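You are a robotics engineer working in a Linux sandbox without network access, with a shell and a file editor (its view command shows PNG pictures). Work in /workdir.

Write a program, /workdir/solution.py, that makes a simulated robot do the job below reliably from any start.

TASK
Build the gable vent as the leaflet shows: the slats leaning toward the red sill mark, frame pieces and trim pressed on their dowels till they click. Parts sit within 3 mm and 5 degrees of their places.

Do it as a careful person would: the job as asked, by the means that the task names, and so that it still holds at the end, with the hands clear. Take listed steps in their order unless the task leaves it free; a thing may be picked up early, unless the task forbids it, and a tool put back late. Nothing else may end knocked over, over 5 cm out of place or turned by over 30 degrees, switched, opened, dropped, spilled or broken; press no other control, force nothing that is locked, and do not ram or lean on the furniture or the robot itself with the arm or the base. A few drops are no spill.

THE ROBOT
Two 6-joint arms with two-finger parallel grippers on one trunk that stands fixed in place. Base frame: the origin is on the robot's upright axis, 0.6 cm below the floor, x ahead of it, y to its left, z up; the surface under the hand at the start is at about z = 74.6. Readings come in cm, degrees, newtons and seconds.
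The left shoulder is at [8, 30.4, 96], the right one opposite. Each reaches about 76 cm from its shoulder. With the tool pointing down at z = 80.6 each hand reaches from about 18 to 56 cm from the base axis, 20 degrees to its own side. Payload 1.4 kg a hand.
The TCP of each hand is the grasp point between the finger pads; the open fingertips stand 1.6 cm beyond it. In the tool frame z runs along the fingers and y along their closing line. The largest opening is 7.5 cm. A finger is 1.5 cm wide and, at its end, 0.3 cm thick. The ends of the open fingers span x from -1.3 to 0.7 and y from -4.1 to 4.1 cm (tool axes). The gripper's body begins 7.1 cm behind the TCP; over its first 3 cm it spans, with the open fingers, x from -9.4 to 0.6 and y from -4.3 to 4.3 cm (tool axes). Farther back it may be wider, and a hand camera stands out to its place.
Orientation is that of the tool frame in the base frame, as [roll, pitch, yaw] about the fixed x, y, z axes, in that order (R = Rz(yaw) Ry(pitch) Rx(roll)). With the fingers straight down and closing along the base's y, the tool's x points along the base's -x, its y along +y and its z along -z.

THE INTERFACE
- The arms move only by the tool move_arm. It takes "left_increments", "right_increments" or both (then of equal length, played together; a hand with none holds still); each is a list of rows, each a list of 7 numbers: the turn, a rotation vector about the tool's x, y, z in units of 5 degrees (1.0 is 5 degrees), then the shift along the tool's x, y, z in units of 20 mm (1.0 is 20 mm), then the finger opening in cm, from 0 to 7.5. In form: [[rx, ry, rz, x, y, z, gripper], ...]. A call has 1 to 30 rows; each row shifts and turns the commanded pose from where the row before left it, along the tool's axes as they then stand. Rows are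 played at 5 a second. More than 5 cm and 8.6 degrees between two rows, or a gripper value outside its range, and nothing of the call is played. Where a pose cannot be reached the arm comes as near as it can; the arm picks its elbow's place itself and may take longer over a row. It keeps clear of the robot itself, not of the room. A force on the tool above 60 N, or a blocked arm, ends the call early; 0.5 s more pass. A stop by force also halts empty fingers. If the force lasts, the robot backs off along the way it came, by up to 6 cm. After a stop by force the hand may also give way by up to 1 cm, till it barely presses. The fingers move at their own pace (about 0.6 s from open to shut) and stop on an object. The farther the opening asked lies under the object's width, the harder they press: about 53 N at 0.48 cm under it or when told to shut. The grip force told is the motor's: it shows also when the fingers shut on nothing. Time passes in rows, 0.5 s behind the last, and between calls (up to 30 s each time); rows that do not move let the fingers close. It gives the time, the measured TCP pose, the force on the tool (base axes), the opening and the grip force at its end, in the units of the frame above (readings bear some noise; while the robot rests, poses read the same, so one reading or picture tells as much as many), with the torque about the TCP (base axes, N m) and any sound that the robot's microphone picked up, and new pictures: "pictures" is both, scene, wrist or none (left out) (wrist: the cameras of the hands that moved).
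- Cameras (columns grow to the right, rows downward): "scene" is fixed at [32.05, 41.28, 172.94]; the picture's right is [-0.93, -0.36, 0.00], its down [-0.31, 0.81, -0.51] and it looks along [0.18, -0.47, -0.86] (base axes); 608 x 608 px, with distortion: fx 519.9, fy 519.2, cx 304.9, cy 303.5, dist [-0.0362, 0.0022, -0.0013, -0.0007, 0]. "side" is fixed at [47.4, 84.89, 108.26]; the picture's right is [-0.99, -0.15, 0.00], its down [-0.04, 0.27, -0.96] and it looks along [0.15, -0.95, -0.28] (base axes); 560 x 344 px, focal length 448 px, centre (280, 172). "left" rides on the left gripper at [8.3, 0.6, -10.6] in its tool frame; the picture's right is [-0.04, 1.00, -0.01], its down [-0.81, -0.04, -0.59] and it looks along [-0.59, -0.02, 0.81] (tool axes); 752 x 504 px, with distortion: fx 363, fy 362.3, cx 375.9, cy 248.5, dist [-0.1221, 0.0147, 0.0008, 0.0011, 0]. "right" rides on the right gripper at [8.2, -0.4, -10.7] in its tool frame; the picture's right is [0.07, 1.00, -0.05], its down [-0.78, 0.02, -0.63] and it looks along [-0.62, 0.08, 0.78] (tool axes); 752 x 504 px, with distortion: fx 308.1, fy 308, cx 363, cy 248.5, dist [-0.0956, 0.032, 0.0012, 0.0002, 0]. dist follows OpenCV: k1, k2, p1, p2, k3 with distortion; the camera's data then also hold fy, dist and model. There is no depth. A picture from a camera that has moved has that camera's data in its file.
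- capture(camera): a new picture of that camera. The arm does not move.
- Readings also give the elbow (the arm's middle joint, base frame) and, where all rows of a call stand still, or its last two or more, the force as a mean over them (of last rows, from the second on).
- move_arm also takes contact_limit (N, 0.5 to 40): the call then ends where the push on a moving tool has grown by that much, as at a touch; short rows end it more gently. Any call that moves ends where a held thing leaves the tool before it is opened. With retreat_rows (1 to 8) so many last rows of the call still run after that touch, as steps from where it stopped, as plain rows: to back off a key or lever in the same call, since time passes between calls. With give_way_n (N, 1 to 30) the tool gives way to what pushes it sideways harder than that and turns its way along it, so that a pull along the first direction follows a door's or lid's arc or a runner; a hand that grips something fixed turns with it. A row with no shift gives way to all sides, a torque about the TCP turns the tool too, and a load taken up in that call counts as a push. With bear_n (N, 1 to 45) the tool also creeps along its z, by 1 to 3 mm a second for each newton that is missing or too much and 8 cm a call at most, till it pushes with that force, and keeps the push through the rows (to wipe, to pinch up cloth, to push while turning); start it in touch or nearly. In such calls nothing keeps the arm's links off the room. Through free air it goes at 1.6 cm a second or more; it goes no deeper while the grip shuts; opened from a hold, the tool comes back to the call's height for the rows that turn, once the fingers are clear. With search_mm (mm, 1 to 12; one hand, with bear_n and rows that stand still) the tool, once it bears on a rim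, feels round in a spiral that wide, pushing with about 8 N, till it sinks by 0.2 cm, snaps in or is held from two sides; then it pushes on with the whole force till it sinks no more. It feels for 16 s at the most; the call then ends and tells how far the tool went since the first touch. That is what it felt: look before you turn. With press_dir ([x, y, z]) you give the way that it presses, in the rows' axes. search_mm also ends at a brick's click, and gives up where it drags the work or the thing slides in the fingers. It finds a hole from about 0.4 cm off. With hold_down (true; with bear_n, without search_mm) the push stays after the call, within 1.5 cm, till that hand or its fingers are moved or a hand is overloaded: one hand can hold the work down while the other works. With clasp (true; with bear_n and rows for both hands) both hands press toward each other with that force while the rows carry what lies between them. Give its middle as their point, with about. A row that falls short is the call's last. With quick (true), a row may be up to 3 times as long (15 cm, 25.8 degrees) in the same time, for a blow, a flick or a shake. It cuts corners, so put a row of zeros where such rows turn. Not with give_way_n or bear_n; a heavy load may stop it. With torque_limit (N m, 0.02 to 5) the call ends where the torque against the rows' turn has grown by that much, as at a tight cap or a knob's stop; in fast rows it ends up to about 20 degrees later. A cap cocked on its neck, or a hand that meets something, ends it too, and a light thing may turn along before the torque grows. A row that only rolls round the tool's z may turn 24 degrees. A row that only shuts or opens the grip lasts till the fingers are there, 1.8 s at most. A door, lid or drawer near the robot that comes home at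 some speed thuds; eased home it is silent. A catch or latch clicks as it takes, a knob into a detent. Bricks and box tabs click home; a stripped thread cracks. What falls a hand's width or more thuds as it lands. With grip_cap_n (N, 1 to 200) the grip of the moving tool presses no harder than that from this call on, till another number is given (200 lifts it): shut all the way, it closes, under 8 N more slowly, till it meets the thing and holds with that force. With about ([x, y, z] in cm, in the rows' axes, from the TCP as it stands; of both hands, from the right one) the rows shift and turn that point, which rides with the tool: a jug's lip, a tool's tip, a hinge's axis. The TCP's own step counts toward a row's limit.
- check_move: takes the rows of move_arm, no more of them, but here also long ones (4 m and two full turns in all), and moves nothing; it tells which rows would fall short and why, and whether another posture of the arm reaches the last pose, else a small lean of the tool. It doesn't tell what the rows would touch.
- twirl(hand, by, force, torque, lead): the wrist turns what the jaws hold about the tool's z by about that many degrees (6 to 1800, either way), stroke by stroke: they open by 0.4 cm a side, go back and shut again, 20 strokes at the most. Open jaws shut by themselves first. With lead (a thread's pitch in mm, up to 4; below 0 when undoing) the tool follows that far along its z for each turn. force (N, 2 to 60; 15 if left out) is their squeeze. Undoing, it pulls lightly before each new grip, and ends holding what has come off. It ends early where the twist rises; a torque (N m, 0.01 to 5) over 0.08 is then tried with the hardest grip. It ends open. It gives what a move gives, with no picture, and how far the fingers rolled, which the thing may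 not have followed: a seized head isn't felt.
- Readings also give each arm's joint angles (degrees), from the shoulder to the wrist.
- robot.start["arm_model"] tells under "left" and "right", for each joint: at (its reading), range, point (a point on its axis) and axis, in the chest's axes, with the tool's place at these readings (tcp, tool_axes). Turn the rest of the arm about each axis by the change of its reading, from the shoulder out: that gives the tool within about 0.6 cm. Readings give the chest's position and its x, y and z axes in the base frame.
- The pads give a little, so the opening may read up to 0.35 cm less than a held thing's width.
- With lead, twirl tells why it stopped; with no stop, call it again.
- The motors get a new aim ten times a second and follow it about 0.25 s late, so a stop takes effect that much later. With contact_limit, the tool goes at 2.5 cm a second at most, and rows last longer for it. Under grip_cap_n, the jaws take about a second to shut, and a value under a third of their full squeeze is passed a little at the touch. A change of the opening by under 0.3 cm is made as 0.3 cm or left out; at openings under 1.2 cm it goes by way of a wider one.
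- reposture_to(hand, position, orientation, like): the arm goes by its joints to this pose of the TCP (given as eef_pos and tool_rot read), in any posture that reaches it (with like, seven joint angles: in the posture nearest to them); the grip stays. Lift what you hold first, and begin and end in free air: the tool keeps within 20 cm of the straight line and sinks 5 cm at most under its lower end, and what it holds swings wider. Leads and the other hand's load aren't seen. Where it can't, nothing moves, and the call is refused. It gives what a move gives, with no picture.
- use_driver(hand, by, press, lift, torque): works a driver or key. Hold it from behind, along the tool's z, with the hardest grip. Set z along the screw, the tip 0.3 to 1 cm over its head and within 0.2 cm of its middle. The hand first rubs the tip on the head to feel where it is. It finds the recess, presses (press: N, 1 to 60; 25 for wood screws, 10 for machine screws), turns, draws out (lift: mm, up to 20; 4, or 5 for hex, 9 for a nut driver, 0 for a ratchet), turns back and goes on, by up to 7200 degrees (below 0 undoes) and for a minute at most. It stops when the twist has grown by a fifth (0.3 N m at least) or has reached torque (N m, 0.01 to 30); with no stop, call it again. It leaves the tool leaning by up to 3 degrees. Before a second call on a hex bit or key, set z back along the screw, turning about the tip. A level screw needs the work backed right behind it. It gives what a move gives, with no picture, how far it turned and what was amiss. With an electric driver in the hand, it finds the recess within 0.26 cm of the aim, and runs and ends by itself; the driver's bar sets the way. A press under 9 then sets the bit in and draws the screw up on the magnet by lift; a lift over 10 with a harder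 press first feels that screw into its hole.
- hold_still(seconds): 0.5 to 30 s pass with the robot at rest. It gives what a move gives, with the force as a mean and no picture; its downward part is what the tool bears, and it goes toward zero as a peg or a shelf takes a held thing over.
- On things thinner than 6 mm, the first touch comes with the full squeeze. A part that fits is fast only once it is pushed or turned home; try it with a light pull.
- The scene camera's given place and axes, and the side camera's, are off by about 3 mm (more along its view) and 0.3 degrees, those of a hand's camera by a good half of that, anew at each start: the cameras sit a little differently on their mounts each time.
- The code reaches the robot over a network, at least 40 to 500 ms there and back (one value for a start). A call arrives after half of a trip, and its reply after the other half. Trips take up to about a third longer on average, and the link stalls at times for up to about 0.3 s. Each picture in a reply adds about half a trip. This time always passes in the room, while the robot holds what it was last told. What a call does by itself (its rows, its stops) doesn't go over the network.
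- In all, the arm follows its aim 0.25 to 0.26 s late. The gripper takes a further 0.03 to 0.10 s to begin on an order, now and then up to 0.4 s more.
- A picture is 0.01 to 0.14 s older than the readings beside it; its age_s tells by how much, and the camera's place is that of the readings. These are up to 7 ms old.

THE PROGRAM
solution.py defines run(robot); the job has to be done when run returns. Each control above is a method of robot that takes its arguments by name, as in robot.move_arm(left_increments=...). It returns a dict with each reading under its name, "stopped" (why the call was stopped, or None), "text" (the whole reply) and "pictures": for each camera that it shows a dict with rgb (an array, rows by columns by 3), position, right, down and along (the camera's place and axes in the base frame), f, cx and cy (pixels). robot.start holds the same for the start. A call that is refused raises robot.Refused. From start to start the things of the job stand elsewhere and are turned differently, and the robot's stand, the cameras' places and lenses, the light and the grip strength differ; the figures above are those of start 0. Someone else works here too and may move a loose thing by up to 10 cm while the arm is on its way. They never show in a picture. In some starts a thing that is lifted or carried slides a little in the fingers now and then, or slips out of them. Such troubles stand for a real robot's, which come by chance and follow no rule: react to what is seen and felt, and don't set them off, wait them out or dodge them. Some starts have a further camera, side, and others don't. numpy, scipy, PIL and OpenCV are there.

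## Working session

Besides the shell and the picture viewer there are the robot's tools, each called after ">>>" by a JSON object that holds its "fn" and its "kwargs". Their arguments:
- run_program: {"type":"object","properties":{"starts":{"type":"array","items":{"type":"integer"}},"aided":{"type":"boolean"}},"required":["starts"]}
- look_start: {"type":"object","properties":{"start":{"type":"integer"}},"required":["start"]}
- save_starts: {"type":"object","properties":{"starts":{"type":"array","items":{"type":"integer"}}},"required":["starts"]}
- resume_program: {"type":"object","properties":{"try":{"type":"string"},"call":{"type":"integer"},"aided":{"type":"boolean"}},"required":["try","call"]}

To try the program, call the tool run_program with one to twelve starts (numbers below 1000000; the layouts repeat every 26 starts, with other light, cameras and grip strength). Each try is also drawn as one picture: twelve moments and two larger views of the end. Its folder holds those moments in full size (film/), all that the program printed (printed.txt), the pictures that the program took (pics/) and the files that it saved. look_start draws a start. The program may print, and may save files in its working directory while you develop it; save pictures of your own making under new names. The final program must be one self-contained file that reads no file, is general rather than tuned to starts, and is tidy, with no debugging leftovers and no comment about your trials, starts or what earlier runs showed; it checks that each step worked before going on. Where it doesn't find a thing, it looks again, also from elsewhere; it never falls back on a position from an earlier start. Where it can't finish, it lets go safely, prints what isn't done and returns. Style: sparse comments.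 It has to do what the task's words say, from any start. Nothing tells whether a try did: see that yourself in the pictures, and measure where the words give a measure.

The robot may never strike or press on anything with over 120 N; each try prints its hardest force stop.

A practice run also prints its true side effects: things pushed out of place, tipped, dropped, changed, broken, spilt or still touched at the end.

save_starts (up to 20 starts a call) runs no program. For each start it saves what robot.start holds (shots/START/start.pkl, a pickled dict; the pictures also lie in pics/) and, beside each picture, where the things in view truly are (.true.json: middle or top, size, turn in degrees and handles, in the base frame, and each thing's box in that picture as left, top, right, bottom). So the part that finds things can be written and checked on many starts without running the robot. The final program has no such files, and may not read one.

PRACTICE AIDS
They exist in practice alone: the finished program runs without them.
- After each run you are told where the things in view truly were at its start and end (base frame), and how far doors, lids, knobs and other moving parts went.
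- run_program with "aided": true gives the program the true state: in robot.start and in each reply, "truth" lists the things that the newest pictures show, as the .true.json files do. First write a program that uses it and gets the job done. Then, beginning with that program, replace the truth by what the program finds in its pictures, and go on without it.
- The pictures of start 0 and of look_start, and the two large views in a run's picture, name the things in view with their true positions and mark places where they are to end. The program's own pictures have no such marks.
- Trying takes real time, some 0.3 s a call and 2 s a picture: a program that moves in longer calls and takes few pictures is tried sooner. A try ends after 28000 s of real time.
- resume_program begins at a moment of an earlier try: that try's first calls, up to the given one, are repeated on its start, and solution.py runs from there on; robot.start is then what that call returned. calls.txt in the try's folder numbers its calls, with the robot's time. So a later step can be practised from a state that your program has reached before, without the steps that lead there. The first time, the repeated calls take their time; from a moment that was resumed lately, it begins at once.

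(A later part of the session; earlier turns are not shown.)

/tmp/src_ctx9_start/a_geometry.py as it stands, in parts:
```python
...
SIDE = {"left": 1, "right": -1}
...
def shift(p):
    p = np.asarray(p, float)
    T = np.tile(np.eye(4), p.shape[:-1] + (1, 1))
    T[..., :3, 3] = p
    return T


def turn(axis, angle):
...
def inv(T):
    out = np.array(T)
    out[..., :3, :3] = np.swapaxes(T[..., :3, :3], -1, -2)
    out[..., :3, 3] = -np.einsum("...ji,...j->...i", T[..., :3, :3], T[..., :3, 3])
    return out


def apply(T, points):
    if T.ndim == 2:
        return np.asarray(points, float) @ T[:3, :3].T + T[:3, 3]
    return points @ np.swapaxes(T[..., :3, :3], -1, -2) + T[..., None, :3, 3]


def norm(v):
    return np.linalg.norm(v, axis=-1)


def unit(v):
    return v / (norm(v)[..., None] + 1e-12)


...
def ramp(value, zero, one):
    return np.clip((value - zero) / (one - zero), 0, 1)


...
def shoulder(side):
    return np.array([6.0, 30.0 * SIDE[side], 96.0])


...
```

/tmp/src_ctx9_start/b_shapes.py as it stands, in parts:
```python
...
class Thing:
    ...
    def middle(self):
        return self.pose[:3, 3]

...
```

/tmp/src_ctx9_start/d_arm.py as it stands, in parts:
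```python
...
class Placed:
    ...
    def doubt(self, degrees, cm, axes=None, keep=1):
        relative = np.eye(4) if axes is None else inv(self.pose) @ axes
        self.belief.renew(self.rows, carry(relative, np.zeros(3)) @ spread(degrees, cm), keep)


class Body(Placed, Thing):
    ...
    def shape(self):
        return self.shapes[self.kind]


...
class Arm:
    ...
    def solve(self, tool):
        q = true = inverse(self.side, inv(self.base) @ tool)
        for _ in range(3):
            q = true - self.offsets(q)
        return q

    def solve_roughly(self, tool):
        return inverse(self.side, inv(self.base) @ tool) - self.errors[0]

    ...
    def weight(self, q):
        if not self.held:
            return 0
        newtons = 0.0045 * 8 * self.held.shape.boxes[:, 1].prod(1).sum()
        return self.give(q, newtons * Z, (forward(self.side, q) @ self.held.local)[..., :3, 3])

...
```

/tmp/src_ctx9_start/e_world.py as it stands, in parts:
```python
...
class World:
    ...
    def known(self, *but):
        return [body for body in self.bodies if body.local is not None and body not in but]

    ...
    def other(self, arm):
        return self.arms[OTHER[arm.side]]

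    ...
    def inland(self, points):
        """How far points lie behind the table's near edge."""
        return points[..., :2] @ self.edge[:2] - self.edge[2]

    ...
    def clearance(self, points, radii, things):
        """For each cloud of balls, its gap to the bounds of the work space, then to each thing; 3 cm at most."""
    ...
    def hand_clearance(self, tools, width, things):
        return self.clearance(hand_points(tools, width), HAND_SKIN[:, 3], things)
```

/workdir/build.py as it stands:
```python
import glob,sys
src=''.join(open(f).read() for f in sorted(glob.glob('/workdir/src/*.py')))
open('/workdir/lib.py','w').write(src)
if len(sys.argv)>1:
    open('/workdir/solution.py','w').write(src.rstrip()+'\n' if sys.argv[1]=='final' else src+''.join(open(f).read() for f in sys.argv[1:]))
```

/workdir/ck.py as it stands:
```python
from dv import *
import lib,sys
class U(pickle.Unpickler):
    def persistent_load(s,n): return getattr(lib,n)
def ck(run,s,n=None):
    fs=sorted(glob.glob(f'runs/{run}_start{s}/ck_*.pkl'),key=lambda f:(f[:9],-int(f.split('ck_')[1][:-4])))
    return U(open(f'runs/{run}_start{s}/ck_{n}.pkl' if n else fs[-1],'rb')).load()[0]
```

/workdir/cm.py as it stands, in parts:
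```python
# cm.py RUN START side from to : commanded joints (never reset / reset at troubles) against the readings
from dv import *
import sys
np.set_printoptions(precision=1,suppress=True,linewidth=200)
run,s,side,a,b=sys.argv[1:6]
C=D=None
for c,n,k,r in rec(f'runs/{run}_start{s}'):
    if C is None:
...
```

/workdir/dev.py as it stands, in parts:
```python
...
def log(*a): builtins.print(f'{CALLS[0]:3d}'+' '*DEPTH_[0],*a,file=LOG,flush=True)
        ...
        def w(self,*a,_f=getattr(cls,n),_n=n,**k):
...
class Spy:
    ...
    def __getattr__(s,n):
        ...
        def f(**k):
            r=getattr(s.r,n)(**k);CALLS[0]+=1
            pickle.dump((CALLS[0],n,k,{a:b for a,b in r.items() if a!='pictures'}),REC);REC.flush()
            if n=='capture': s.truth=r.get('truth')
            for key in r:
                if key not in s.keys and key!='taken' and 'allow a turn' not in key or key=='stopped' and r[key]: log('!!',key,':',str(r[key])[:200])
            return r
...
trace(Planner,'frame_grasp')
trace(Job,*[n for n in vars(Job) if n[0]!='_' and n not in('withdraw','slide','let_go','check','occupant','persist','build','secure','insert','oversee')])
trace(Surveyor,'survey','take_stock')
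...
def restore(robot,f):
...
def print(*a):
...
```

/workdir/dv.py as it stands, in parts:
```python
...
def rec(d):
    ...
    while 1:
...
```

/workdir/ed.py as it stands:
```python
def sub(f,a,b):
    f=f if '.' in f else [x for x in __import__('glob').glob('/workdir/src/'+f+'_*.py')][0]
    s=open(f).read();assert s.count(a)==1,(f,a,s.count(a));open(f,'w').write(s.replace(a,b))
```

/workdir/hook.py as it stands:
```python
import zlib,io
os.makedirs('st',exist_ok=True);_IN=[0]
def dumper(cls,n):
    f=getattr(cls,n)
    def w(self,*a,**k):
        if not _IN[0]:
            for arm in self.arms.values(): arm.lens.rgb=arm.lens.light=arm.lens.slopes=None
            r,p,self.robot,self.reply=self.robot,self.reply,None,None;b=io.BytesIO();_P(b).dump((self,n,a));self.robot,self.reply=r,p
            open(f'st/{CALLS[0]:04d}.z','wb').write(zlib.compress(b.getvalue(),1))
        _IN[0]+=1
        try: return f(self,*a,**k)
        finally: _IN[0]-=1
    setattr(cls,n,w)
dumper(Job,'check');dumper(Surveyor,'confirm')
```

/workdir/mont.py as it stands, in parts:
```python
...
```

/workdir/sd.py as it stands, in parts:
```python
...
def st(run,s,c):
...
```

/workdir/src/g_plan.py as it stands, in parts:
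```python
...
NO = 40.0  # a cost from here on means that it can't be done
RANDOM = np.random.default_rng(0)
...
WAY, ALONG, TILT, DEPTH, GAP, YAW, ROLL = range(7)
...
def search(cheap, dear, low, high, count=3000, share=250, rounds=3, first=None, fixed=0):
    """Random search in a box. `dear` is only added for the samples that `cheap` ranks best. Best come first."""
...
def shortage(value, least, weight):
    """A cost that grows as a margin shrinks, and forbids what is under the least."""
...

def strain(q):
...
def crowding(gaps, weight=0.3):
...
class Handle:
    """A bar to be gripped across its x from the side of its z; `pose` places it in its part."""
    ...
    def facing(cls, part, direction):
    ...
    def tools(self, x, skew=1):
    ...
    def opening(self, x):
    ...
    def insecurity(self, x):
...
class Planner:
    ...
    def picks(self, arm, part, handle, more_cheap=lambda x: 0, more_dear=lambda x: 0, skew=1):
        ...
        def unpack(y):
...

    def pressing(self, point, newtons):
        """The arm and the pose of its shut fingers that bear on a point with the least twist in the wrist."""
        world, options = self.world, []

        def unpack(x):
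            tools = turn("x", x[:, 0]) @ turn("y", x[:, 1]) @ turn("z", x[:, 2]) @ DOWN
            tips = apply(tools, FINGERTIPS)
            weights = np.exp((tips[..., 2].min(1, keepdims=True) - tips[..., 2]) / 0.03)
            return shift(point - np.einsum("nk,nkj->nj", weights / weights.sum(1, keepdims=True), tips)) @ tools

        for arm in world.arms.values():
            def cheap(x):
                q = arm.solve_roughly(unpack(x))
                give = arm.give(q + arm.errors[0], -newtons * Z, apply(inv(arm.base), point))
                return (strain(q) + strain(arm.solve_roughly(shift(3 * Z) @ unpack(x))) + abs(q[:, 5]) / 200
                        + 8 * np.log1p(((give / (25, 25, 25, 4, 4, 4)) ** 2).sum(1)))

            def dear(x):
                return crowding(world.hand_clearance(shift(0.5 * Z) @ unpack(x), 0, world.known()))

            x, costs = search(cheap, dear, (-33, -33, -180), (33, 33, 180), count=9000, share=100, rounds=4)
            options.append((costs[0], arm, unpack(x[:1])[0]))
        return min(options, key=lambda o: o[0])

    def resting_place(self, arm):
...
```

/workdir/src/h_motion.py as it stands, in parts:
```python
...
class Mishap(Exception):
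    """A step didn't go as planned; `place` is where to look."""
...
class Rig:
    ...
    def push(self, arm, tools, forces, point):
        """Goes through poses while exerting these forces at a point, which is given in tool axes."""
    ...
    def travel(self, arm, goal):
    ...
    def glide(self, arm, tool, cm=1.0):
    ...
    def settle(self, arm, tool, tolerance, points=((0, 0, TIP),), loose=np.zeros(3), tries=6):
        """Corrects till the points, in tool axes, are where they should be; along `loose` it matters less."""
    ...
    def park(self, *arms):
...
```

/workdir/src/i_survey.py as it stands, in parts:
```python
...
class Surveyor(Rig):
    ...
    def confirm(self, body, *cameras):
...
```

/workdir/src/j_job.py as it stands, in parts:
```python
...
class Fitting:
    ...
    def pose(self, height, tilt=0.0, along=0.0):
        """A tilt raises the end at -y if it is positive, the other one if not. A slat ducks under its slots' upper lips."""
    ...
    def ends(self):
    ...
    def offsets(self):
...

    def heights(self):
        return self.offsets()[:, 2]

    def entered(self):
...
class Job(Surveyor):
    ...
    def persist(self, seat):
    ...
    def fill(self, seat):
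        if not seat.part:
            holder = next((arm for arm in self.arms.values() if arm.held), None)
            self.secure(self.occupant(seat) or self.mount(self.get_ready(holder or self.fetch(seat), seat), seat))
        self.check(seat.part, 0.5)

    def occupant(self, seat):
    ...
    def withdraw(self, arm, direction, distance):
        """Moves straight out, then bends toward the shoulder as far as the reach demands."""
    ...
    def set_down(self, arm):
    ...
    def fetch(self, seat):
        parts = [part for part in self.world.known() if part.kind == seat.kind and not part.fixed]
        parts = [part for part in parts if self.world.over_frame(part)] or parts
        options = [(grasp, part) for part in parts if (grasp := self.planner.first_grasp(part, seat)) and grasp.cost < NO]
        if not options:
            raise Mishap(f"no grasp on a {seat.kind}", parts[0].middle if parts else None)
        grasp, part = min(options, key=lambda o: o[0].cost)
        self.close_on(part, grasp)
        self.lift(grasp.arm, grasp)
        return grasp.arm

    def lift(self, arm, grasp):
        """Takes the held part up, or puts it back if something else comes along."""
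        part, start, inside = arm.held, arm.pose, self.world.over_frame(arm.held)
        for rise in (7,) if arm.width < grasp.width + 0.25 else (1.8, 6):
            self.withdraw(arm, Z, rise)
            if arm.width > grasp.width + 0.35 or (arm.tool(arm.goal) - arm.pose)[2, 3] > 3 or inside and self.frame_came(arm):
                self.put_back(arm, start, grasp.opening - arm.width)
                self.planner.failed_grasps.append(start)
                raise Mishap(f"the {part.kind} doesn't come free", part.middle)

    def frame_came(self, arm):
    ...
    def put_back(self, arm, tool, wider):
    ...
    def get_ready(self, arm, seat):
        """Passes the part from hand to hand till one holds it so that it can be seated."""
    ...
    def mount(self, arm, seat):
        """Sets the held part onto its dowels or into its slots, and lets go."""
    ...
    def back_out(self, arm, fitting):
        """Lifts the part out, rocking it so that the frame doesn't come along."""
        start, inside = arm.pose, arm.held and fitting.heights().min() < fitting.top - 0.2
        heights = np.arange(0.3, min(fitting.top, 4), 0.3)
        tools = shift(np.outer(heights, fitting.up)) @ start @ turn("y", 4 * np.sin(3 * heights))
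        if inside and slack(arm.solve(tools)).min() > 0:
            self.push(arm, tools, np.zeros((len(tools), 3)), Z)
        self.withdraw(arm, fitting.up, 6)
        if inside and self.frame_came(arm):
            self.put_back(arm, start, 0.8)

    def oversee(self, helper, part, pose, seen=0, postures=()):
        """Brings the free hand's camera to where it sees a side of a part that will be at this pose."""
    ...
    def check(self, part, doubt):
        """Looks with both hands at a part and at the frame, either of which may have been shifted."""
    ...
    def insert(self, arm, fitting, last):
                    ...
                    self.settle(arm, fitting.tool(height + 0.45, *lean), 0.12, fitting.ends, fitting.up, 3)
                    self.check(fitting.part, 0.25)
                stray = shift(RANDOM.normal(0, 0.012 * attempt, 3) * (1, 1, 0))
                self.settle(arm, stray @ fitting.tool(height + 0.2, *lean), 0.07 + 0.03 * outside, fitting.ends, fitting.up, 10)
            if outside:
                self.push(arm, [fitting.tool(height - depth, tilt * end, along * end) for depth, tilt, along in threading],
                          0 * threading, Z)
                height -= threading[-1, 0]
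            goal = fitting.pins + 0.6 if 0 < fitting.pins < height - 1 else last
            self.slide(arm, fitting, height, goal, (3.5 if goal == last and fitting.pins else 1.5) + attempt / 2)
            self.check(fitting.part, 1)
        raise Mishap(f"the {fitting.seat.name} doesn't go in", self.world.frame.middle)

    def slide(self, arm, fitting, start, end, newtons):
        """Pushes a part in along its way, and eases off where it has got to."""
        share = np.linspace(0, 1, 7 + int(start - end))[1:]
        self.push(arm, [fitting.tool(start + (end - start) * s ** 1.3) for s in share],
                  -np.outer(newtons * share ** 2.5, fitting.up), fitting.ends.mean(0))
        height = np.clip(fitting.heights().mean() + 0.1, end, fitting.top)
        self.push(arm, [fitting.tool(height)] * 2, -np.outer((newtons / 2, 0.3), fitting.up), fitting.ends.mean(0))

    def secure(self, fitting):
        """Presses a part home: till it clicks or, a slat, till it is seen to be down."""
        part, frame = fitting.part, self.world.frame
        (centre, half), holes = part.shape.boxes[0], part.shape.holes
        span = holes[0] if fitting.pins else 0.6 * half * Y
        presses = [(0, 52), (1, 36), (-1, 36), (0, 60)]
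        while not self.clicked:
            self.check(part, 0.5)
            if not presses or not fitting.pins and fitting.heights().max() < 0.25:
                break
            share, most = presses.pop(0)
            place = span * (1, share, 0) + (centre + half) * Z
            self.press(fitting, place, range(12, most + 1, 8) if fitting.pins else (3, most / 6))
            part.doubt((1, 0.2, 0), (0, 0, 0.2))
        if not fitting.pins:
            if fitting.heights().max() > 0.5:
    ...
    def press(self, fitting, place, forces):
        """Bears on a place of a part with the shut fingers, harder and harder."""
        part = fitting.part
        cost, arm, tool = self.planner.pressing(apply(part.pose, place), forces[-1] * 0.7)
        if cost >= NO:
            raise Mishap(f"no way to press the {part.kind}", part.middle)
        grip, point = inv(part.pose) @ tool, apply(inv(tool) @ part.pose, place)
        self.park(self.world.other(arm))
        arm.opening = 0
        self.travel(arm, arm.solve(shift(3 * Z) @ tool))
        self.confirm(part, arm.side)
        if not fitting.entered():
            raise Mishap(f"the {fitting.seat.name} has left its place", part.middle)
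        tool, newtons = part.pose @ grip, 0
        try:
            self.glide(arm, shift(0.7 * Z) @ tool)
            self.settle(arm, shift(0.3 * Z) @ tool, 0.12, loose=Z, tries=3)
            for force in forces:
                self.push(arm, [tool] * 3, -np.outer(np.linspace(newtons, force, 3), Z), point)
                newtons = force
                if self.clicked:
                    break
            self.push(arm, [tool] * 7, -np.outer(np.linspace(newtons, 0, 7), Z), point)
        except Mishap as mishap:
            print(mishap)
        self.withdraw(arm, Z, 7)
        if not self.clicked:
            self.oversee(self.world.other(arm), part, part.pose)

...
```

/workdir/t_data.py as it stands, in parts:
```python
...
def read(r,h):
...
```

```bash
cd /workdir && sed -n 536,546p runs/030_start53/log.txt | cut -c1-150; ls runs/030_start53/ov | awk '$1>="640" && $1<"690"' | tr '\n' ' '; python3 - <<'E'
import sys;sys.path.insert(0,'/workdir')
from dv import *
for c,n,k,r in rec('runs/030_start53'):
    if 653<=c<=666 and n=='move_arm': print(c,r['right_eef_pos'],r['right_tool_rot'],r['right_width'],r['right_contact_force'])
    if c in(656,657,669,684) and n=='capture': print([ (t['centre'],t['yaw'],t['tilt'],t.get('size')) for t in r['truth'] if 'short' in t['name'] and t['centre'][0]>60])
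E
./ov 030 53 2 0.8 649r 652r 657r 684r
```

```text
653   close_on short trim@[ 68 -38  75] G(r c32.7 [ -0.4   5.3 -57.5   0.6   0.6 -29.6   6.2])
657    see r bo55/179 SH67/61 
657    see s fr62/99 SH77/23 [-0.42  0.09 -0.03  0.07  0.05  0.07]
661    settle 0.27/0.13 in 3
663    settle 0.08/0.15 in 1
666    MISHAP missed the short trim
666 survey 
669  see s fr41/46 bo68/136 sh16/45 
673  see l fr59/61 sl35/41 bo58/134 
676  see l bo63/155 fr40/36 
681  see r sh15/104 
641l.jpg 644l.jpg 649r.jpg 652r.jpg 653l.jpg 653r.jpg 653s.jpg 657r.jpg 657s.jpg 669s.jpg 673l.jpg 676l.jpg 681r.jpg 684r.jpg 685l.jpg 685r.jpg 685s.jpg 687s.jpg 653 [31.92, -39.29, 114.2] [-178.7, 60.6, 161.0] 7.45 [1.7, 0.3, 2.5]
654 [62.58, -47.57, 79.66] [-178.0, 53.0, -134.2] 7.45 [-11.2, 7.5, 1.5]
[([67.8, -38.3, 75.2], 72.0, 9, [13.1, 3.8, 1.5])]
[([67.8, -38.3, 75.2], 72.0, 9, [13.1, 3.8, 1.5])]
658 [64.13, -45.78, 77.96] [-178.7, 53.5, -134.2] 7.45 [-8.8, 4.6, 1.5]
659 [64.41, -45.91, 77.6] [-177.8, 53.5, -133.7] 7.45 [8.3, -6.1, -2.1]
660 [64.04, -45.56, 77.3] [-179.3, 53.2, -134.8] 7.45 [8.0, -4.2, -2.3]
661 [64.15, -45.53, 77.82] [-178.6, 52.8, -134.3] 7.45 [-1.1, 1.1, -1.9]
662 [65.79, -44.76, 77.27] [-176.1, 53.5, -131.8] 7.45 [-9.3, 3.8, 1.8]
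663 [65.49, -44.59, 76.73] [-177.7, 53.3, -133.2] 7.45 [2.3, -0.7, 1.0]
664 [65.53, -44.68, 76.86] [-177.7, 53.0, -133.5] 0.0 [-4.9, 2.3, 1.7]
665 [65.5, -44.66, 76.78] [-178.1, 52.9, -133.8] 7.42 [-7.8, 3.5, 0.5]
666 [62.76, -47.32, 79.36] [-178.7, 52.8, -134.6] 7.42 [8.0, -3.8, -1.9]
[([70.0, -37.6, 74.7], 75.0, 0, [13.1, 3.8, 1.5])]
[([70.0, -37.6, 74.7], 75.0, 0, [13.1, 3.8, 1.5])]
```

View /workdir/v/m.png

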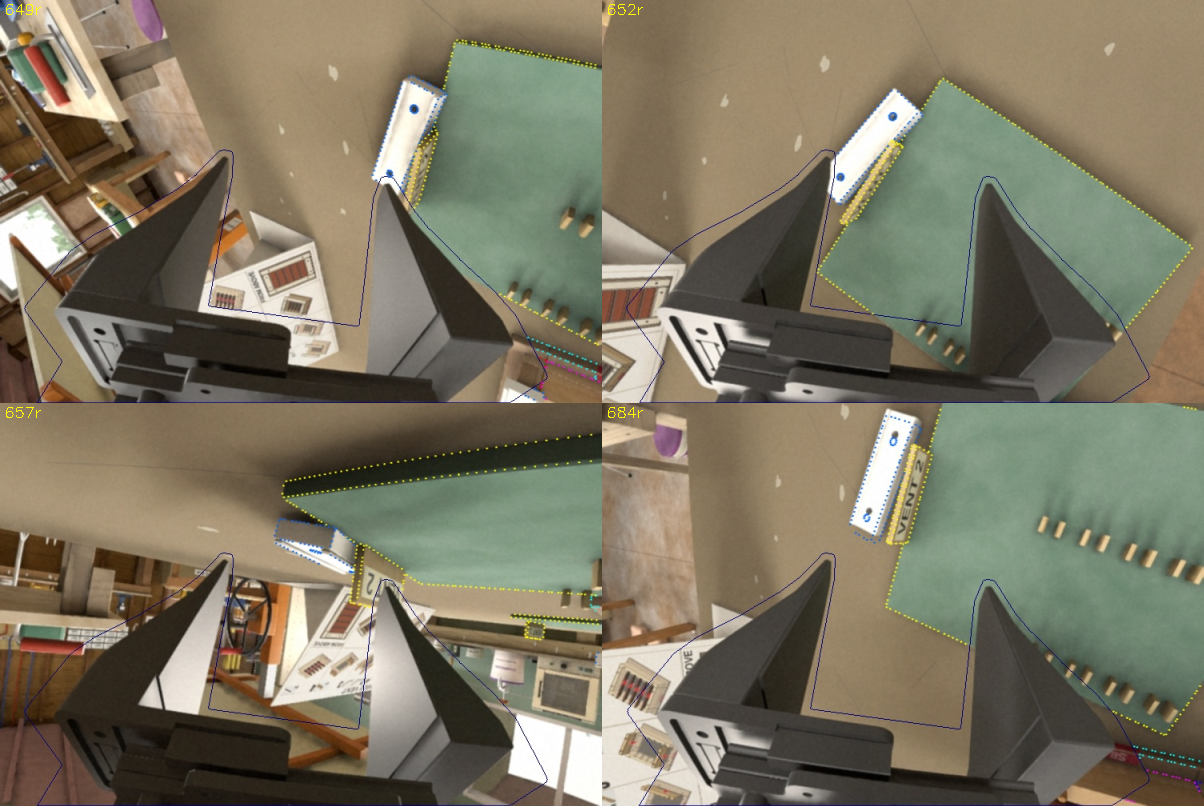

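```bash
cd /workdir && cat > /tmp/e.py <<'E'
from ed import sub
sub('g','''        return (shortage(bite, 0.3, 1.5) * (1 + self.weight * (x[:, ALONG] / 4) ** 2) + skew + (x[:, TILT] / 60) ** 2
''','''        from_end = self.half[1] - abs(x[:, ALONG]) - self.half[0] * np.tan(np.radians(abs(x[:, YAW])))
        return (shortage(bite, 0.3, 1.5) * (1 + self.weight * (x[:, ALONG] / 4) ** 2) + (x[:, TILT] / 60) ** 2
                + skew * (1 + 8 * ramp(from_end, 1.8, 0) ** 2)
''')
E
python3 - < /tmp/e.py; python3 build.py; cat > /tmp/e.py <<'E'
from sd import *
np.set_printoptions(precision=2,suppress=True,linewidth=200)
for call in (657,700):
    job=st('030',53,call);w=job.world;P=job.planner;arm=job.arms['right']
    p=[b for b in w.known() if b.kind=='short trim' and not b.fixed][0]
    if call==700: p.local=shift([70.0-67.8+p.middle[0],-37.6+38.3+p.middle[1],w.table+p.shape.half[2]])@turn('z',-15)
    h=Handle.facing(p,p.pose[2,:3]);print(p.pose,w.table,w.farthest)
    for i in range(3):
        x,c=P.picks(arm,p,h);T=p.pose@h.tools(x[:1]);th=[p,*w.known(p)]
        g=w.hand_clearance(T,h.opening(x[:1]),th)[0]
        print(x[0],c[0].round(1),'ins',h.insecurity(x[:1]),'q',arm.solve_roughly(T)[0],strain(arm.solve_roughly(T)),h.opening(x[:1]),[(n,round(v,2)) for n,v in zip(['bounds']+[t.kind for t in th],g.tolist()) if v<1.5])
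E
python3 - < /tmp/e.py
```

```text
[[ -0.94  -0.3    0.16  67.84]
 [  0.3   -0.95  -0.03 -38.5 ]
 [  0.16   0.02   0.99  75.34]
 [  0.     0.     0.     1.  ]] 74.15077037211356 75.70699198821727
[  0.72   4.18 -35.12   1.02   1.12 -17.2    2.54] 58.1 ins [5.68] q [ -24.06   90.92 -106.5    14.96   32.14 -100.46] [48.78] [7.44] [('bounds', 0.35), ('short trim', 1.19), ('board', 0.34)]
[  0.92   4.33 -38.39   0.85   1.13 -17.13   4.85] 57.4 ins [7.66] q [ -24.82   91.51 -101.2     6.59   34.95  -99.71] [47.82] [7.42] [('bounds', 0.65), ('short trim', 1.25), ('board', 0.33)]
[  0.73   4.12 -36.58   0.71   1.3  -13.18   5.98] 59.9 ins [8.29] q [ -24.4    91.04 -107.21   14.87   33.79  -95.25] [48.77] [7.36] [('bounds', 0.86), ('short trim', 1.27), ('board', 0.42)]
[[  0.97   0.26   0.    70.04]
 [ -0.26   0.97   0.   -37.8 ]
 [  0.     0.     1.    74.89]
 [  0.     0.     0.     1.  ]] 74.15077037211356 75.70699198821727
[ -0.5   -4.41  27.61   0.91   0.38 -19.38   0.31] 58.7 ins [6.9] q [ -21.78   90.58 -109.     12.57   27.55 -101.68] [48.46] [6.01] [('bounds', 0.32), ('short trim', 0.57), ('board', 0.23)]
[ -0.56  -3.93  33.72   0.47   0.43 -19.24   0.19] 58.6 ins [7.93] q [ -22.67   91.55 -106.03    7.4    33.57 -101.33] [48.23] [5.78] [('bounds', 0.73), ('short trim', 0.24), ('board', 0.27)]
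[ -0.93  -3.59  30.05   0.84   0.58 -12.96  -0.04] 59.6 ins [4.68] q [ -21.77   91.   -117.33   23.06   30.46  -94.69] [50.8] [5.83] [('bounds', 0.39), ('short trim', 0.4), ('board', 0.21)]
```

```bash
cd /workdir && cat > /tmp/e.py <<'E'
from ed import sub
sub('g','skew * (1 + 8 * ramp(from_end, 1.8, 0) ** 2)','skew * (1 + 25 * ramp(from_end, 1.6, 0) ** 2)')
sub('g','''    def pressing(self, point, newtons):
        """The arm and the pose of its shut fingers that bear on a point with the least twist in the wrist."""
        world, options = self.world, []
''','''    def pressing(self, point, newtons, stroke=0 * Z):
        """The arm and the pose of its shut fingers that bear on a point, or stroke from it, with the least twist in the wrist."""
        world, options = self.world, []
        steps, lean = np.linspace(0 * Z, stroke, 1 + int(norm(stroke) / 1.5)), 50 if stroke.any() else 33
''')
sub('g','''                return (strain(q) + strain(arm.solve_roughly(shift(3 * Z) @ unpack(x))) + abs(q[:, 5]) / 200
''','''                return (strain(q) + strain(arm.solve_roughly(shift(stroke + 3 * Z) @ unpack(x))) + abs(q[:, 5]) / 200
''')
sub('g','''                return crowding(world.hand_clearance(shift(0.5 * Z) @ unpack(x), 0, world.known()))

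            x, costs = search(cheap, dear, (-33, -33, -180), (33, 33, 180), count=9000, share=100, rounds=4)
            options.append((costs[0], arm, unpack(x[:1])[0]))
        return min(options, key=lambda o: o[0])
''','''                return sum(crowding(world.hand_clearance(shift(s + 0.5 * Z) @ unpack(x), 0, world.known())) for s in steps)

            x, costs = search(cheap, dear, (-lean, -lean, -180), (lean, lean, 180), count=9000, share=100, rounds=4)
            options.append((costs[0], arm, unpack(x[:1])[0]))
        return min(options, key=lambda o: o[0])

    def stroking(self, part):
        """Where to put a fingertip on a part that can't be grasped, and how to draw it nearer or out into the open."""
        world, top, options = self.world, Handle.facing(part, part.pose[2, :3]), []
        home = min(((shoulder(side) - part.middle) * (1, 1, 0) for side in SIDE), key=norm)
        for end in (-1, 1):
            place = apply(top.pose, top.half * (0, end, 1) - (0, 1.5 * end, 0.1))
            point, outward = apply(part.pose, place), end * part.pose[:3, 1] * (1, 1, 0)
            for stroke, cost in ((4.5 * unit(home), 3 * (54 - norm(home))), (6 * outward, 0)):
                hull = apply(part.pose, part.shape.hull) + stroke
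                cost += 8 * (world.clearance(hull[None], -0.3, world.known(part)) < 0).sum() + RANDOM.uniform(0, 8)
                pressing = self.pressing(point, 4, stroke)[0]
                if pressing < NO and world.inland(part.middle + stroke) > 4:
                    options.append((cost + pressing, place, stroke))
        return min(options, key=lambda o: o[0], default=(NO, None, None))[1:]
''')
sub('j','''        if not options:
            raise Mishap(f"no grasp on a {seat.kind}", parts[0].middle if parts else None)
''','''        if not options:
            if parts and self.surveyed:
                self.draw(parts[0])
            raise Mishap(f"no grasp on a {seat.kind}", parts[0].middle if parts else None)
''')
sub('j','''    def lift(self, arm, grasp):
''','''    def poise(self, part, place, newtons, stroke=0 * Z):
        """Brings the shut fingers over a place of a part; gives the arm, its pose in touch, and the place in tool axes."""
        cost, arm, tool = self.planner.pressing(apply(part.pose, place), newtons, stroke)
        if cost >= NO:
            raise Mishap(f"no way to press the {part.kind}", part.middle)
        grip = inv(part.pose) @ tool
        self.park(self.world.other(arm))
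        arm.opening = 0
        self.travel(arm, arm.solve(shift(3 * Z) @ tool))
        self.confirm(part, arm.side)
        return arm, part.pose @ grip, apply(inv(grip), place)

    def touch(self, arm, tool):
        self.glide(arm, shift(0.7 * Z) @ tool)
        self.settle(arm, shift(0.3 * Z) @ tool, 0.12, loose=Z, tries=3)

    def draw(self, part):
        place, stroke = self.planner.stroking(part)
        if place is not None:
            arm, tool, point = self.poise(part, place, 4, stroke)
            self.touch(arm, tool)
            rows = np.arange(16)
            forces = np.outer(np.interp(rows, (0, 2, 13, 15), (0, 4, 4, 0)), 0.3 * unit(stroke) - Z)
            self.push(arm, shift(np.outer(ramp(rows, 3, 12), stroke)) @ tool, forces, point)
            self.withdraw(arm, Z, 7)

    def lift(self, arm, grasp):
''')
sub('j','''        part = fitting.part
        cost, arm, tool = self.planner.pressing(apply(part.pose, place), forces[-1] * 0.7)
        if cost >= NO:
            raise Mishap(f"no way to press the {part.kind}", part.middle)
        grip, point = inv(part.pose) @ tool, apply(inv(tool) @ part.pose, place)
        self.park(self.world.other(arm))
        arm.opening = 0
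        self.travel(arm, arm.solve(shift(3 * Z) @ tool))
        self.confirm(part, arm.side)
        if not fitting.entered():
            raise Mishap(f"the {fitting.seat.name} has left its place", part.middle)
        tool, newtons = part.pose @ grip, 0
        try:
            self.glide(arm, shift(0.7 * Z) @ tool)
            self.settle(arm, shift(0.3 * Z) @ tool, 0.12, loose=Z, tries=3)
''','''        part, newtons = fitting.part, 0
        arm, tool, point = self.poise(part, place, forces[-1] * 0.7)
        if not fitting.entered():
            raise Mishap(f"the {fitting.seat.name} has left its place", part.middle)
        try:
            self.touch(arm, tool)
''')
# an occupant is first brought into view
sub('j','''        if not seat.part:
            holder = next((arm for arm in self.arms.values() if arm.held), None)
            self.secure(self.occupant(seat) or self.mount(self.get_ready(holder or self.fetch(seat), seat), seat))
        self.check(seat.part, 0.5)
''','''        fitting, seen = self.occupant(seat), 0
        for arm in self.arms.values() if fitting else ():
            if arm.held:
                self.set_down(arm)
            seen = self.oversee(arm, fitting.part, fitting.part.pose, seen)
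        if not seat.part:
            holder = next((arm for arm in self.arms.values() if arm.held), None)
            self.secure(fitting or self.mount(self.get_ready(holder or self.fetch(seat), seat), seat))
        self.check(seat.part, 0.5)
''')
# slats: heights regardless of a shifted frame, a short trial stroke first
sub('j','''    def heights(self):
        return self.offsets()[:, 2]
''','''    def heights(self):
        return self.offsets() @ self.pose(0)[2, :3] / self.up[2]
''')
sub('j','''        if inside and self.frame_came(arm):
            self.put_back(arm, start, 0.8)''','''        if inside and fitting.pins and self.frame_came(arm):
            self.put_back(arm, start, 0.8)''')
sub('j','''            goal = fitting.pins + 0.6 if 0 < fitting.pins < height - 1 else last
            self.slide(arm, fitting, height, goal, (3.5 if goal == last and fitting.pins else 1.5) + attempt / 2)
            self.check(fitting.part, 1)
''','''            if fitting.pins:
                goal = fitting.pins + 0.6 if height > fitting.pins + 1 else last
                self.slide(arm, fitting, height, goal, (3.5 if goal == last else 1.5) + attempt / 2)
            else:
                self.feed(arm, fitting, height, last, attempt)
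            self.check(fitting.part, 1)
''')
sub('j','''        height = np.clip(fitting.heights().mean() + 0.1, end, fitting.top)
        self.push(arm, [fitting.tool(height)] * 2, -np.outer((newtons / 2, 0.3), fitting.up), fitting.ends.mean(0))
''','''        height = np.clip(fitting.heights().mean() + 0.1, end, fitting.top)
        self.push(arm, [fitting.tool(height)] * 2, -np.outer((newtons / 2, 0.3), fitting.up), fitting.ends.mean(0))

    def feed(self, arm, fitting, start, end, attempt):
        """Wriggles a slat down its slots in short strokes, as one that catches would drag the frame along."""
        share, wriggle = np.linspace(0, 1, 7)[1:], np.array((1, 1, -0.5, -0.5, 0.5, 0)) * (0.5 + attempt / 6)
        upper_side = unit(Z - fitting.up[2] * fitting.up)
        for length in (1.4, 1.8, 2.4):
            goal = max(start - length, end)
            self.push(arm, [fitting.tool(start + (goal - start) * s) for s in share],
                      np.outer(wriggle, upper_side) - np.outer(share * (0.5 + attempt / 3), fitting.up), fitting.ends.mean(0))
            start = np.clip(fitting.heights().mean(), end, fitting.top)
            if goal == end or start > goal + 0.7:
                break
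        dragged = abs(fitting.offsets()[:, 0].mean())
        self.world.frame.doubt((0, 0, dragged), (0.7 * dragged, 0.7 * dragged, 0))
        self.push(arm, [fitting.tool(start)] * 2, np.zeros((2, 3)), Z)
''')
E
python3 - < /tmp/e.py; sed -i "s/'withdraw','slide','let_go'/'withdraw','slide','feed','poise','touch','let_go'/" dev.py; sed -i "s/and key!='taken'/and key not in('taken','stops so far')/" dev.py
cat >> dev.py <<'E'
_gt=Rig.go_through
def gt(self,arm,stops):
    _f=self.follow;n=[0]
    def f(a,p):
        _f(a,p);n[0]+=1;d=a.q+a.lag+a.weight(a.q)-a.aim
        if abs(d).max()>1.6: log('adrift',n[0],d,a.q.round())
    self.follow=f
    try: _gt(self,arm,stops)
    finally: del self.follow
Rig.go_through=gt
E
cat smoke.py | head -30
cat > t_r2.py <<'E'
@guarded
def run(robot):
    f,n=open('/workdir/resume.txt').read().split()
    job,=restore(robot,f);job.planner=Planner(job.world)
    for seat in [s for s in job.seats if not s.part][:int(n)]: job.persist(seat)
    job.park();log('END')
E
python3 build.py dev.py hook.py t_r2.py; echo /workdir/runs/030_start31/ck_340.pkl 4 > resume.txt
```

```text
import runpy,pickle,os
os.makedirs('/tmp/x_start0',exist_ok=True);os.chdir('/tmp/x_start0')
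class R:
    start=pickle.load(open('/workdir/shots/0/start.pkl','rb'));n=0
    class Refused(Exception): pass
    def __getattr__(s,n):
        def f(**k):
            R.n+=1
            if R.n>12: raise R.Refused('enough')
            return {**R.start,'stopped':None}
        return f
runpy.run_path('/workdir/solution.py')['run'](R())
os.system('tail -n 8 log.txt')
```

>>> {"fn": "resume_program", "kwargs": {"try": "030_start31", "call": 340, "aided": true}}

```text
start 31: the program ran to its end; ended at 973 s after 232 calls; force stops 0; side effects: none; picture: runs/031_start31/film.png
truly, at the start (base frame, cm): screened back frame middle [59.4, -7.3, 75.7], turned -79.0 degrees; cedar slat middle [37.6, -29.0, 78.1], turned 73.0 degrees; cedar slat middle [41.1, -30.0, 78.1], turned 73.0 degrees; cedar slat middle [44.6, -31.1, 78.1], turned 73.0 degrees; cedar slat middle [48.1, -32.1, 78.1], turned 73.0 degrees; cedar slat middle [51.6, -33.2, 78.1], turned 73.0 degrees; left jamb middle [50.6, 13.8, 78.4], turned 88.0 degrees; right jamb middle [47.6, 21.2, 78.4], turned -103.0 degrees; frame rail middle [55.0, -33.0, 78.4], turned 73.0 degrees; frame rail middle [65.4, -26.2, 76.2], turned -146.0 degrees; long trim middle [51.9, 34.9, 76.3], turned 75.0 degrees; long trim middle [50.4, 28.8, 76.3], turned 80.0 degrees; short trim middle [43.2, -47.8, 76.3], turned 148.0 degrees; short trim middle [56.1, -49.3, 76.3], turned -49.0 degrees; jamb board middle [50.3, 25.3, 77.0], turned -100.0 degrees; slat board middle [49.0, -37.2, 77.0], turned -107.0 degrees
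truly, at the end (base frame, cm): screened back frame middle [42.9, -1.7, 75.7], turned -13.0 degrees; cedar slat middle [44.9, 6.4, 78.1], turned -13.0 degrees; cedar slat middle [43.7, 2.3, 78.1], turned -13.0 degrees; cedar slat middle [42.9, -1.7, 78.1], turned -13.0 degrees; cedar slat middle [42.0, -5.8, 78.1], turned -13.0 degrees; cedar slat middle [51.7, -33.6, 78.1], turned 73.0 degrees; left jamb middle [34.9, 0.1, 78.7], turned -13.0 degrees; right jamb middle [51.0, -3.6, 78.7], turned -13.0 degrees; frame rail middle [45.6, 10.0, 78.7], turned -13.0 degrees; frame rail middle [40.2, -13.4, 78.7], turned -13.0 degrees; long trim middle [51.8, 35.0, 76.3], turned 75.0 degrees; long trim middle [50.3, 28.9, 76.3], turned 80.0 degrees; short trim middle [43.1, -48.1, 76.3], turned 147.0 degrees; short trim middle [56.1, -49.7, 76.3], turned -49.0 degrees; slat board middle [49.0, -37.6, 77.0], turned -107.0 degrees; jamb board middle [50.2, 25.4, 77.0], turned -100.0 degrees
```

```bash
cd /workdir; ./lb; d=$(ls -d runs/* | tail -1); grep "felt\|offs\|adrift\|truth" $d/log.txt | cut -c1-100 | head -70
```

```text
== 031_start31 0:sl5<r3.... 72:sl4<r3.... 146:sl3<r3.. 187:sl2<r3.. END232
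 16   offs [-0.18  0.15  8.32] [-0.12  0.15  8.5 ]
 27   felt [-0.76  0.21  4.85] [-0.78  0.21  4.86]
 31   offs [ 0.05 -0.12  5.44] [ 0.05 -0.12  5.41]
 42   felt [-0.92  0.13  4.76] [-0.96  0.13  4.79]
 46   offs [ 0.02 -0.12  5.44] [ 0.05 -0.12  5.46]
 58   felt [ 0.   -0.06  3.6 ] [ 0.01 -0.06  3.59]
 59   felt [0.03 0.05 1.61] [0.03 0.05 1.58]
 60   felt [0.03 0.03 0.1 ] [0.01 0.03 0.13]
 64   offs [0.01 0.06 0.16] [0.04 0.06 0.21]
 69  felt [0.03 0.   0.05] [0.02 0.   0.05]
 69  felt [0.03 0.   0.05] [0.02 0.   0.05]
 72 truth ([43.9, 5.1, 78.1], -13.0, 35) ([41.9, -2.9, 75.7], -13.0, 0)
 90   offs [0.51 0.07 8.15] [0.6  0.07 8.26]
100   felt [-0.78  0.42  4.37] [-0.91  0.42  4.53]
104   offs [ 0.04 -0.06  5.19] [-0.06 -0.06  5.43]
118   felt [-0.64  0.42  4.5 ] [-0.83  0.42  4.62]
122   offs [ 0.03 -0.06  5.04] [-0.12 -0.06  5.25]
132   felt [ 0.02 -0.07  3.88] [ 0.05 -0.07  3.82]
133   felt [ 0.01 -0.04  2.1 ] [ 0.01 -0.04  2.1 ]
134   felt [-0.04 -0.11  0.33] [-0.05 -0.11  0.32]
138   offs [ 0.06 -0.1   0.38] [ 0.07 -0.1   0.43]
143  felt [0.02 0.   0.03] [0.01 0.   0.05]
143  felt [0.02 0.   0.03] [0.01 0.   0.05]
146 truth ([43.7, 2.3, 78.1], -13.0, 35) ([42.9, -1.7, 75.7], -13.0, 0)
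165   offs [-0.12  0.17  8.32] [-0.11  0.17  8.47]
173   felt [-0.09  0.12  3.84] [-0.07  0.12  3.83]
174   felt [-0.11  0.12  2.01] [-0.08  0.12  2.07]
175   felt [-0.07  0.03  0.44] [-0.01  0.03  0.46]
179   offs [-0.01 -0.07  0.47] [ 0.04 -0.07  0.5 ]
184  felt [ 0.01 -0.   -0.02] [ 0.02 -0.   -0.03]
184  felt [ 0.01 -0.   -0.02] [ 0.02 -0.   -0.03]
187 truth ([42.9, -1.7, 78.1], -13.0, 36) ([42.9, -1.7, 75.7], -13.0, 0)
206   offs [-0.33 -0.16  8.28] [-0.27 -0.16  8.4 ]
216   felt [0.   0.06 3.76] [-0.04  0.06  3.76]
217   felt [-0.03 -0.02  1.81] [-0.08 -0.02  1.82]
218   felt [-0.04 -0.03  0.16] [-0.03 -0.03  0.15]
222   offs [-0.07  0.01  0.13] [-0.07  0.01  0.14]
227  felt [0.   0.   0.03] [0.01 0.   0.05]
227  felt [0.   0.   0.03] [0.01 0.   0.05]
230 truth ([42.0, -5.8, 78.1], -13.0, 35) ([42.9, -1.7, 75.7], -13.0, 0)
```

```bash
cd /workdir; python3 tt.py 031 31 10 64 slat; ls runs/031_start31/ov | head -12 | tr '\n' ' '; ./ov 031 31 2 1 031l 031r 104l 104r
```

```text
10 [41.7, -4.0, 75.7] -14.0 0 
15 [41.7, -4.0, 75.7] -14.0 0 [0.03 3.61 9.4 ]0/35
20 [41.7, -4.0, 75.7] -14.0 0 [-0.05  4.32  8.  ]-2/35
30 [41.8, -3.6, 75.7] -14.0 0 [-0.14  5.12  6.8 ]1/36
37 [41.8, -3.6, 75.7] -14.0 0 [0.39 4.63 8.2 ]-2/36
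45 [41.9, -3.0, 75.7] -13.0 0 [-0.05  5.12  6.8 ]0/36
52 [41.9, -3.0, 75.7] -13.0 0 [-0.19  4.37  7.7 ]2/35
63 [41.9, -2.9, 75.7] -13.0 0 [0.17 8.15 2.5 ]-1/35
004r.jpg 004s.jpg 011r.jpg 011s.jpg 016l.jpg 016r.jpg 021l.jpg 021r.jpg 031l.jpg 031r.jpg 038l.jpg 038r.jpg 
```

View /workdir/v/m.png

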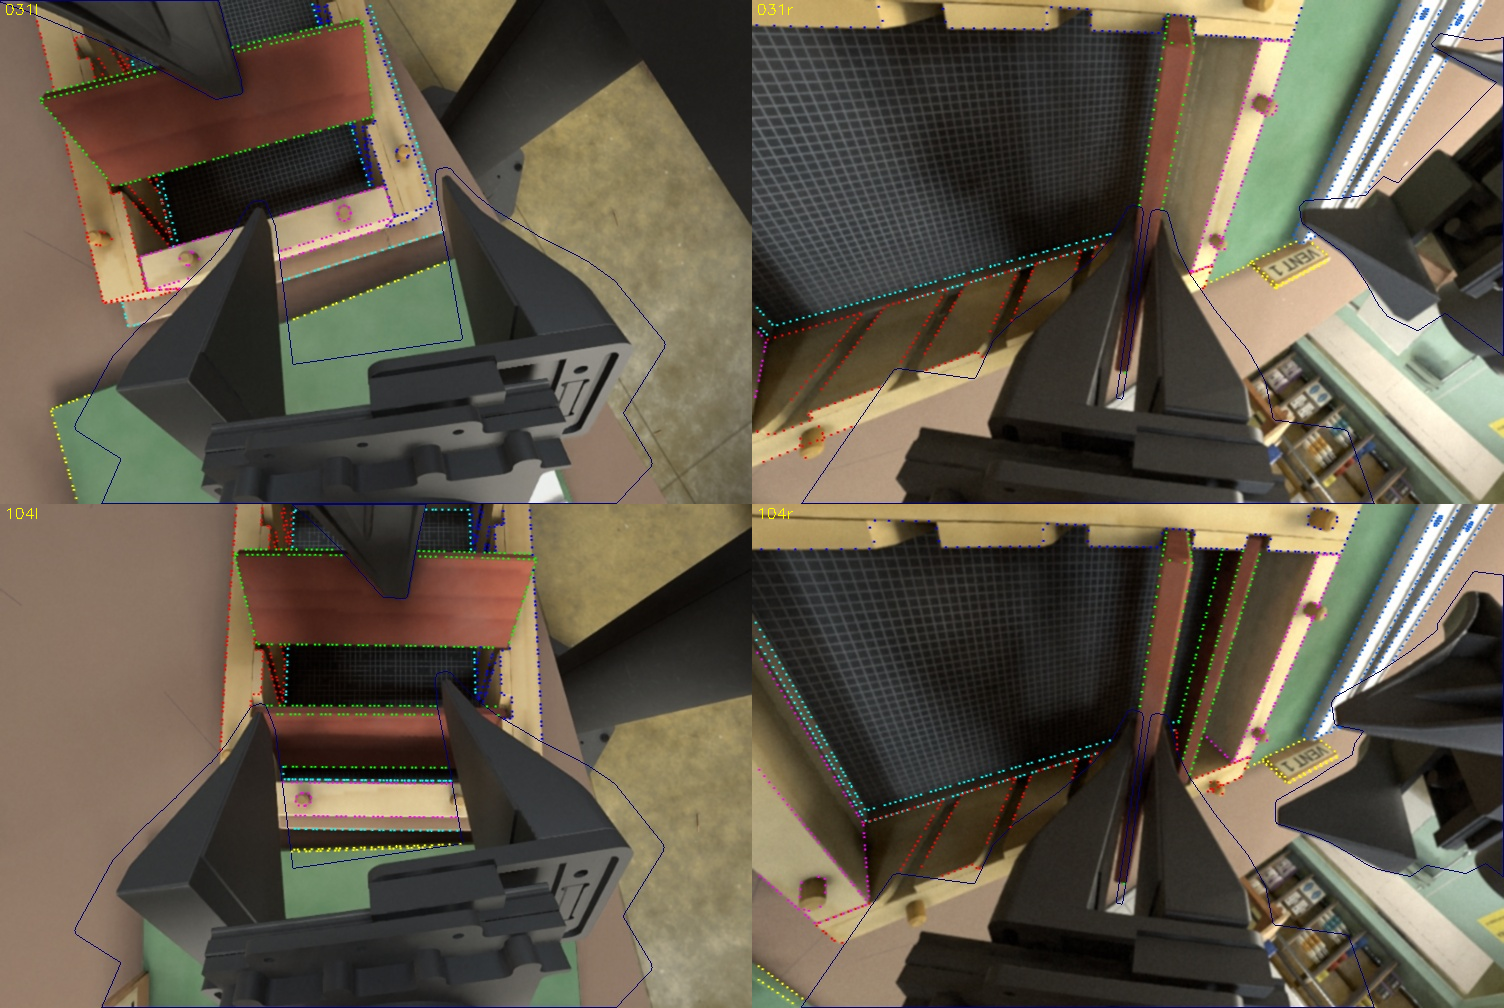

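```bash
cd /workdir && cat > /tmp/e.py <<'E'
from ed import sub
sub('j','first * (-1) ** (attempt // 2)','first * (1, -1, -1, 1)[attempt % 4]')
E
python3 - < /tmp/e.py; python3 build.py dev.py hook.py t_r2.py; echo /workdir/runs/030_start53/ck_633.pkl 1 > resume.txt
```

```text
(no output)
```

>>> {"fn": "resume_program", "kwargs": {"try": "030_start53", "call": 633, "aided": true}}

```text
start 53: the program ran to its end; ended at 1366 s after 95 calls; force stops 0; side effects: none; picture: runs/032_start53/film.png
truly, at the start (base frame, cm): screened back frame middle [56.8, 0.7, 75.0], turned -88.0 degrees; cedar slat middle [38.3, -25.8, 77.4], turned 82.0 degrees; cedar slat middle [41.7, -27.2, 77.4], turned 82.0 degrees; cedar slat middle [45.3, -27.7, 77.4], turned 82.0 degrees; cedar slat middle [48.9, -28.3, 77.4], turned 82.0 degrees; cedar slat middle [51.2, -28.5, 77.4], turned 82.0 degrees; left jamb middle [43.3, 27.5, 77.7], turned 96.0 degrees; right jamb middle [41.7, 19.3, 77.7], turned 107.0 degrees; frame rail middle [57.5, -30.7, 77.7], turned 93.0 degrees; frame rail middle [67.0, -26.5, 75.8], turned 37.0 degrees; long trim middle [48.8, 42.8, 75.6], turned -74.0 degrees; long trim middle [45.0, 34.5, 75.6], turned 99.0 degrees; short trim middle [40.4, -42.6, 75.6], turned -157.0 degrees; short trim middle [67.8, -38.3, 75.2], turned 72.0 degrees; jamb board middle [46.6, 32.3, 76.3], turned -73.0 degrees; slat board middle [50.5, -33.2, 76.3], turned -98.0 degrees
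truly, at the end (base frame, cm): screened back frame middle [38.8, -1.1, 75.0], turned 8.0 degrees; cedar slat middle [37.8, 7.1, 77.4], turned 8.0 degrees; cedar slat middle [38.3, 3.1, 77.4], turned 8.0 degrees; cedar slat middle [38.8, -1.1, 77.4], turned 8.0 degrees; cedar slat middle [39.3, -5.1, 77.4], turned -172.0 degrees; cedar slat middle [40.0, -9.2, 77.4], turned -172.0 degrees; left jamb middle [30.7, -2.2, 78.0], turned 8.0 degrees; right jamb middle [47.0, 0.1, 78.0], turned 8.0 degrees; frame rail middle [37.2, 10.8, 78.0], turned -172.0 degrees; frame rail middle [40.5, -12.9, 78.0], turned -172.0 degrees; long trim middle [47.3, 0.1, 80.7], turned -172.0 degrees; long trim middle [30.4, -2.2, 80.7], turned 8.0 degrees; short trim middle [37.2, 10.8, 80.7], turned -172.0 degrees; short trim middle [40.5, -12.9, 80.7], turned 8.0 degrees; jamb board middle [46.6, 32.3, 76.3], turned -73.0 degrees; slat board middle [50.7, -33.1, 76.3], turned -98.0 degrees
```

```bash
cd /workdir; ./lb; d=$(ls -d runs/* | tail -1); grep -v " see " $d/log.txt | cut -c1-130 | head -70
```

```text
== 032_start53 0:sitr
  0 no grasp on a short trim |(39,-1,8)
  27 no grasp on a short trim |f(39,-1,8)<r19..p! END95
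  0 CHECKPOINT sill trim
  0 fill >sill trim
  0  fetch >sill trim
  0   MISHAP no grasp on a short trim
  0 survey 
 20  take_stock 
 20 bring_frame 
 20 FRAME 39,-1,8
 20 fill >sill trim
 20  fetch >sill trim
 20   draw short trim@[ 68 -39  75]
 25    settle 0.09/0.12 in 1
 27   MISHAP no grasp on a short trim
 27 survey 
 45  take_stock 
 45   found short trim@[ 68 -41  75] 0.77 [0.03 0.07 1.  ]
 45 bring_frame 
 45 FRAME 39,-1,8
 45 fill >sill trim
 45  fetch >sill trim
 45   close_on short trim@[ 68 -41  75] G(r c19.0 [ -0.    3.  -42.3   0.7   1.3  -0.7   0.8])
 53    settle 0.33/0.13 in 3
 55    settle 0.07/0.15 in 1
 56   lift R G(r c19.0 [ -0.    3.  -42.3   0.7   1.3  -0.7   0.8])
 57  get_ready R >sill trim
 60   seating 12.1 rel 0.0
 60  mount R >sill trim
 65   offs [ 0.54 -0.03  3.72] [ 0.35 -0.05  4.38]
 67   settle 0.09/0.12 in 1
 71   settle 0.09/0.1 in 1
 73   felt [0.03 0.1  0.19] [0.01 0.1  0.16]
 77   offs [-0.01  0.04  0.31] [-0.01  0.04  0.2 ]
 82  press   
 88   settle 0.09/0.12 in 1
 89   !! heard : snap
 94 truth ([40.5, -12.9, 80.7], 8.0, 0) ([38.8, -1.1, 75.0], 8.0, 0)
 95 END
```

```bash
cd /workdir && python3 build.py dev.py hook.py && python3 smoke.py | tail -4; df -h /workdir | tail -1; du -sh runs
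```

```text
 12  PRINT enough
 12  PRINT enough
 12 PRINT Not done: left jamb, right jamb, head rail, sill rail, slat 5, slat 4, slat 3, slat 2, slat 1, left trim, right trim, head trim, sill trim
 12 END 1s 2cpu MB 154
/dev/vda        252G   18G   64G  23% /
16G	runs
```

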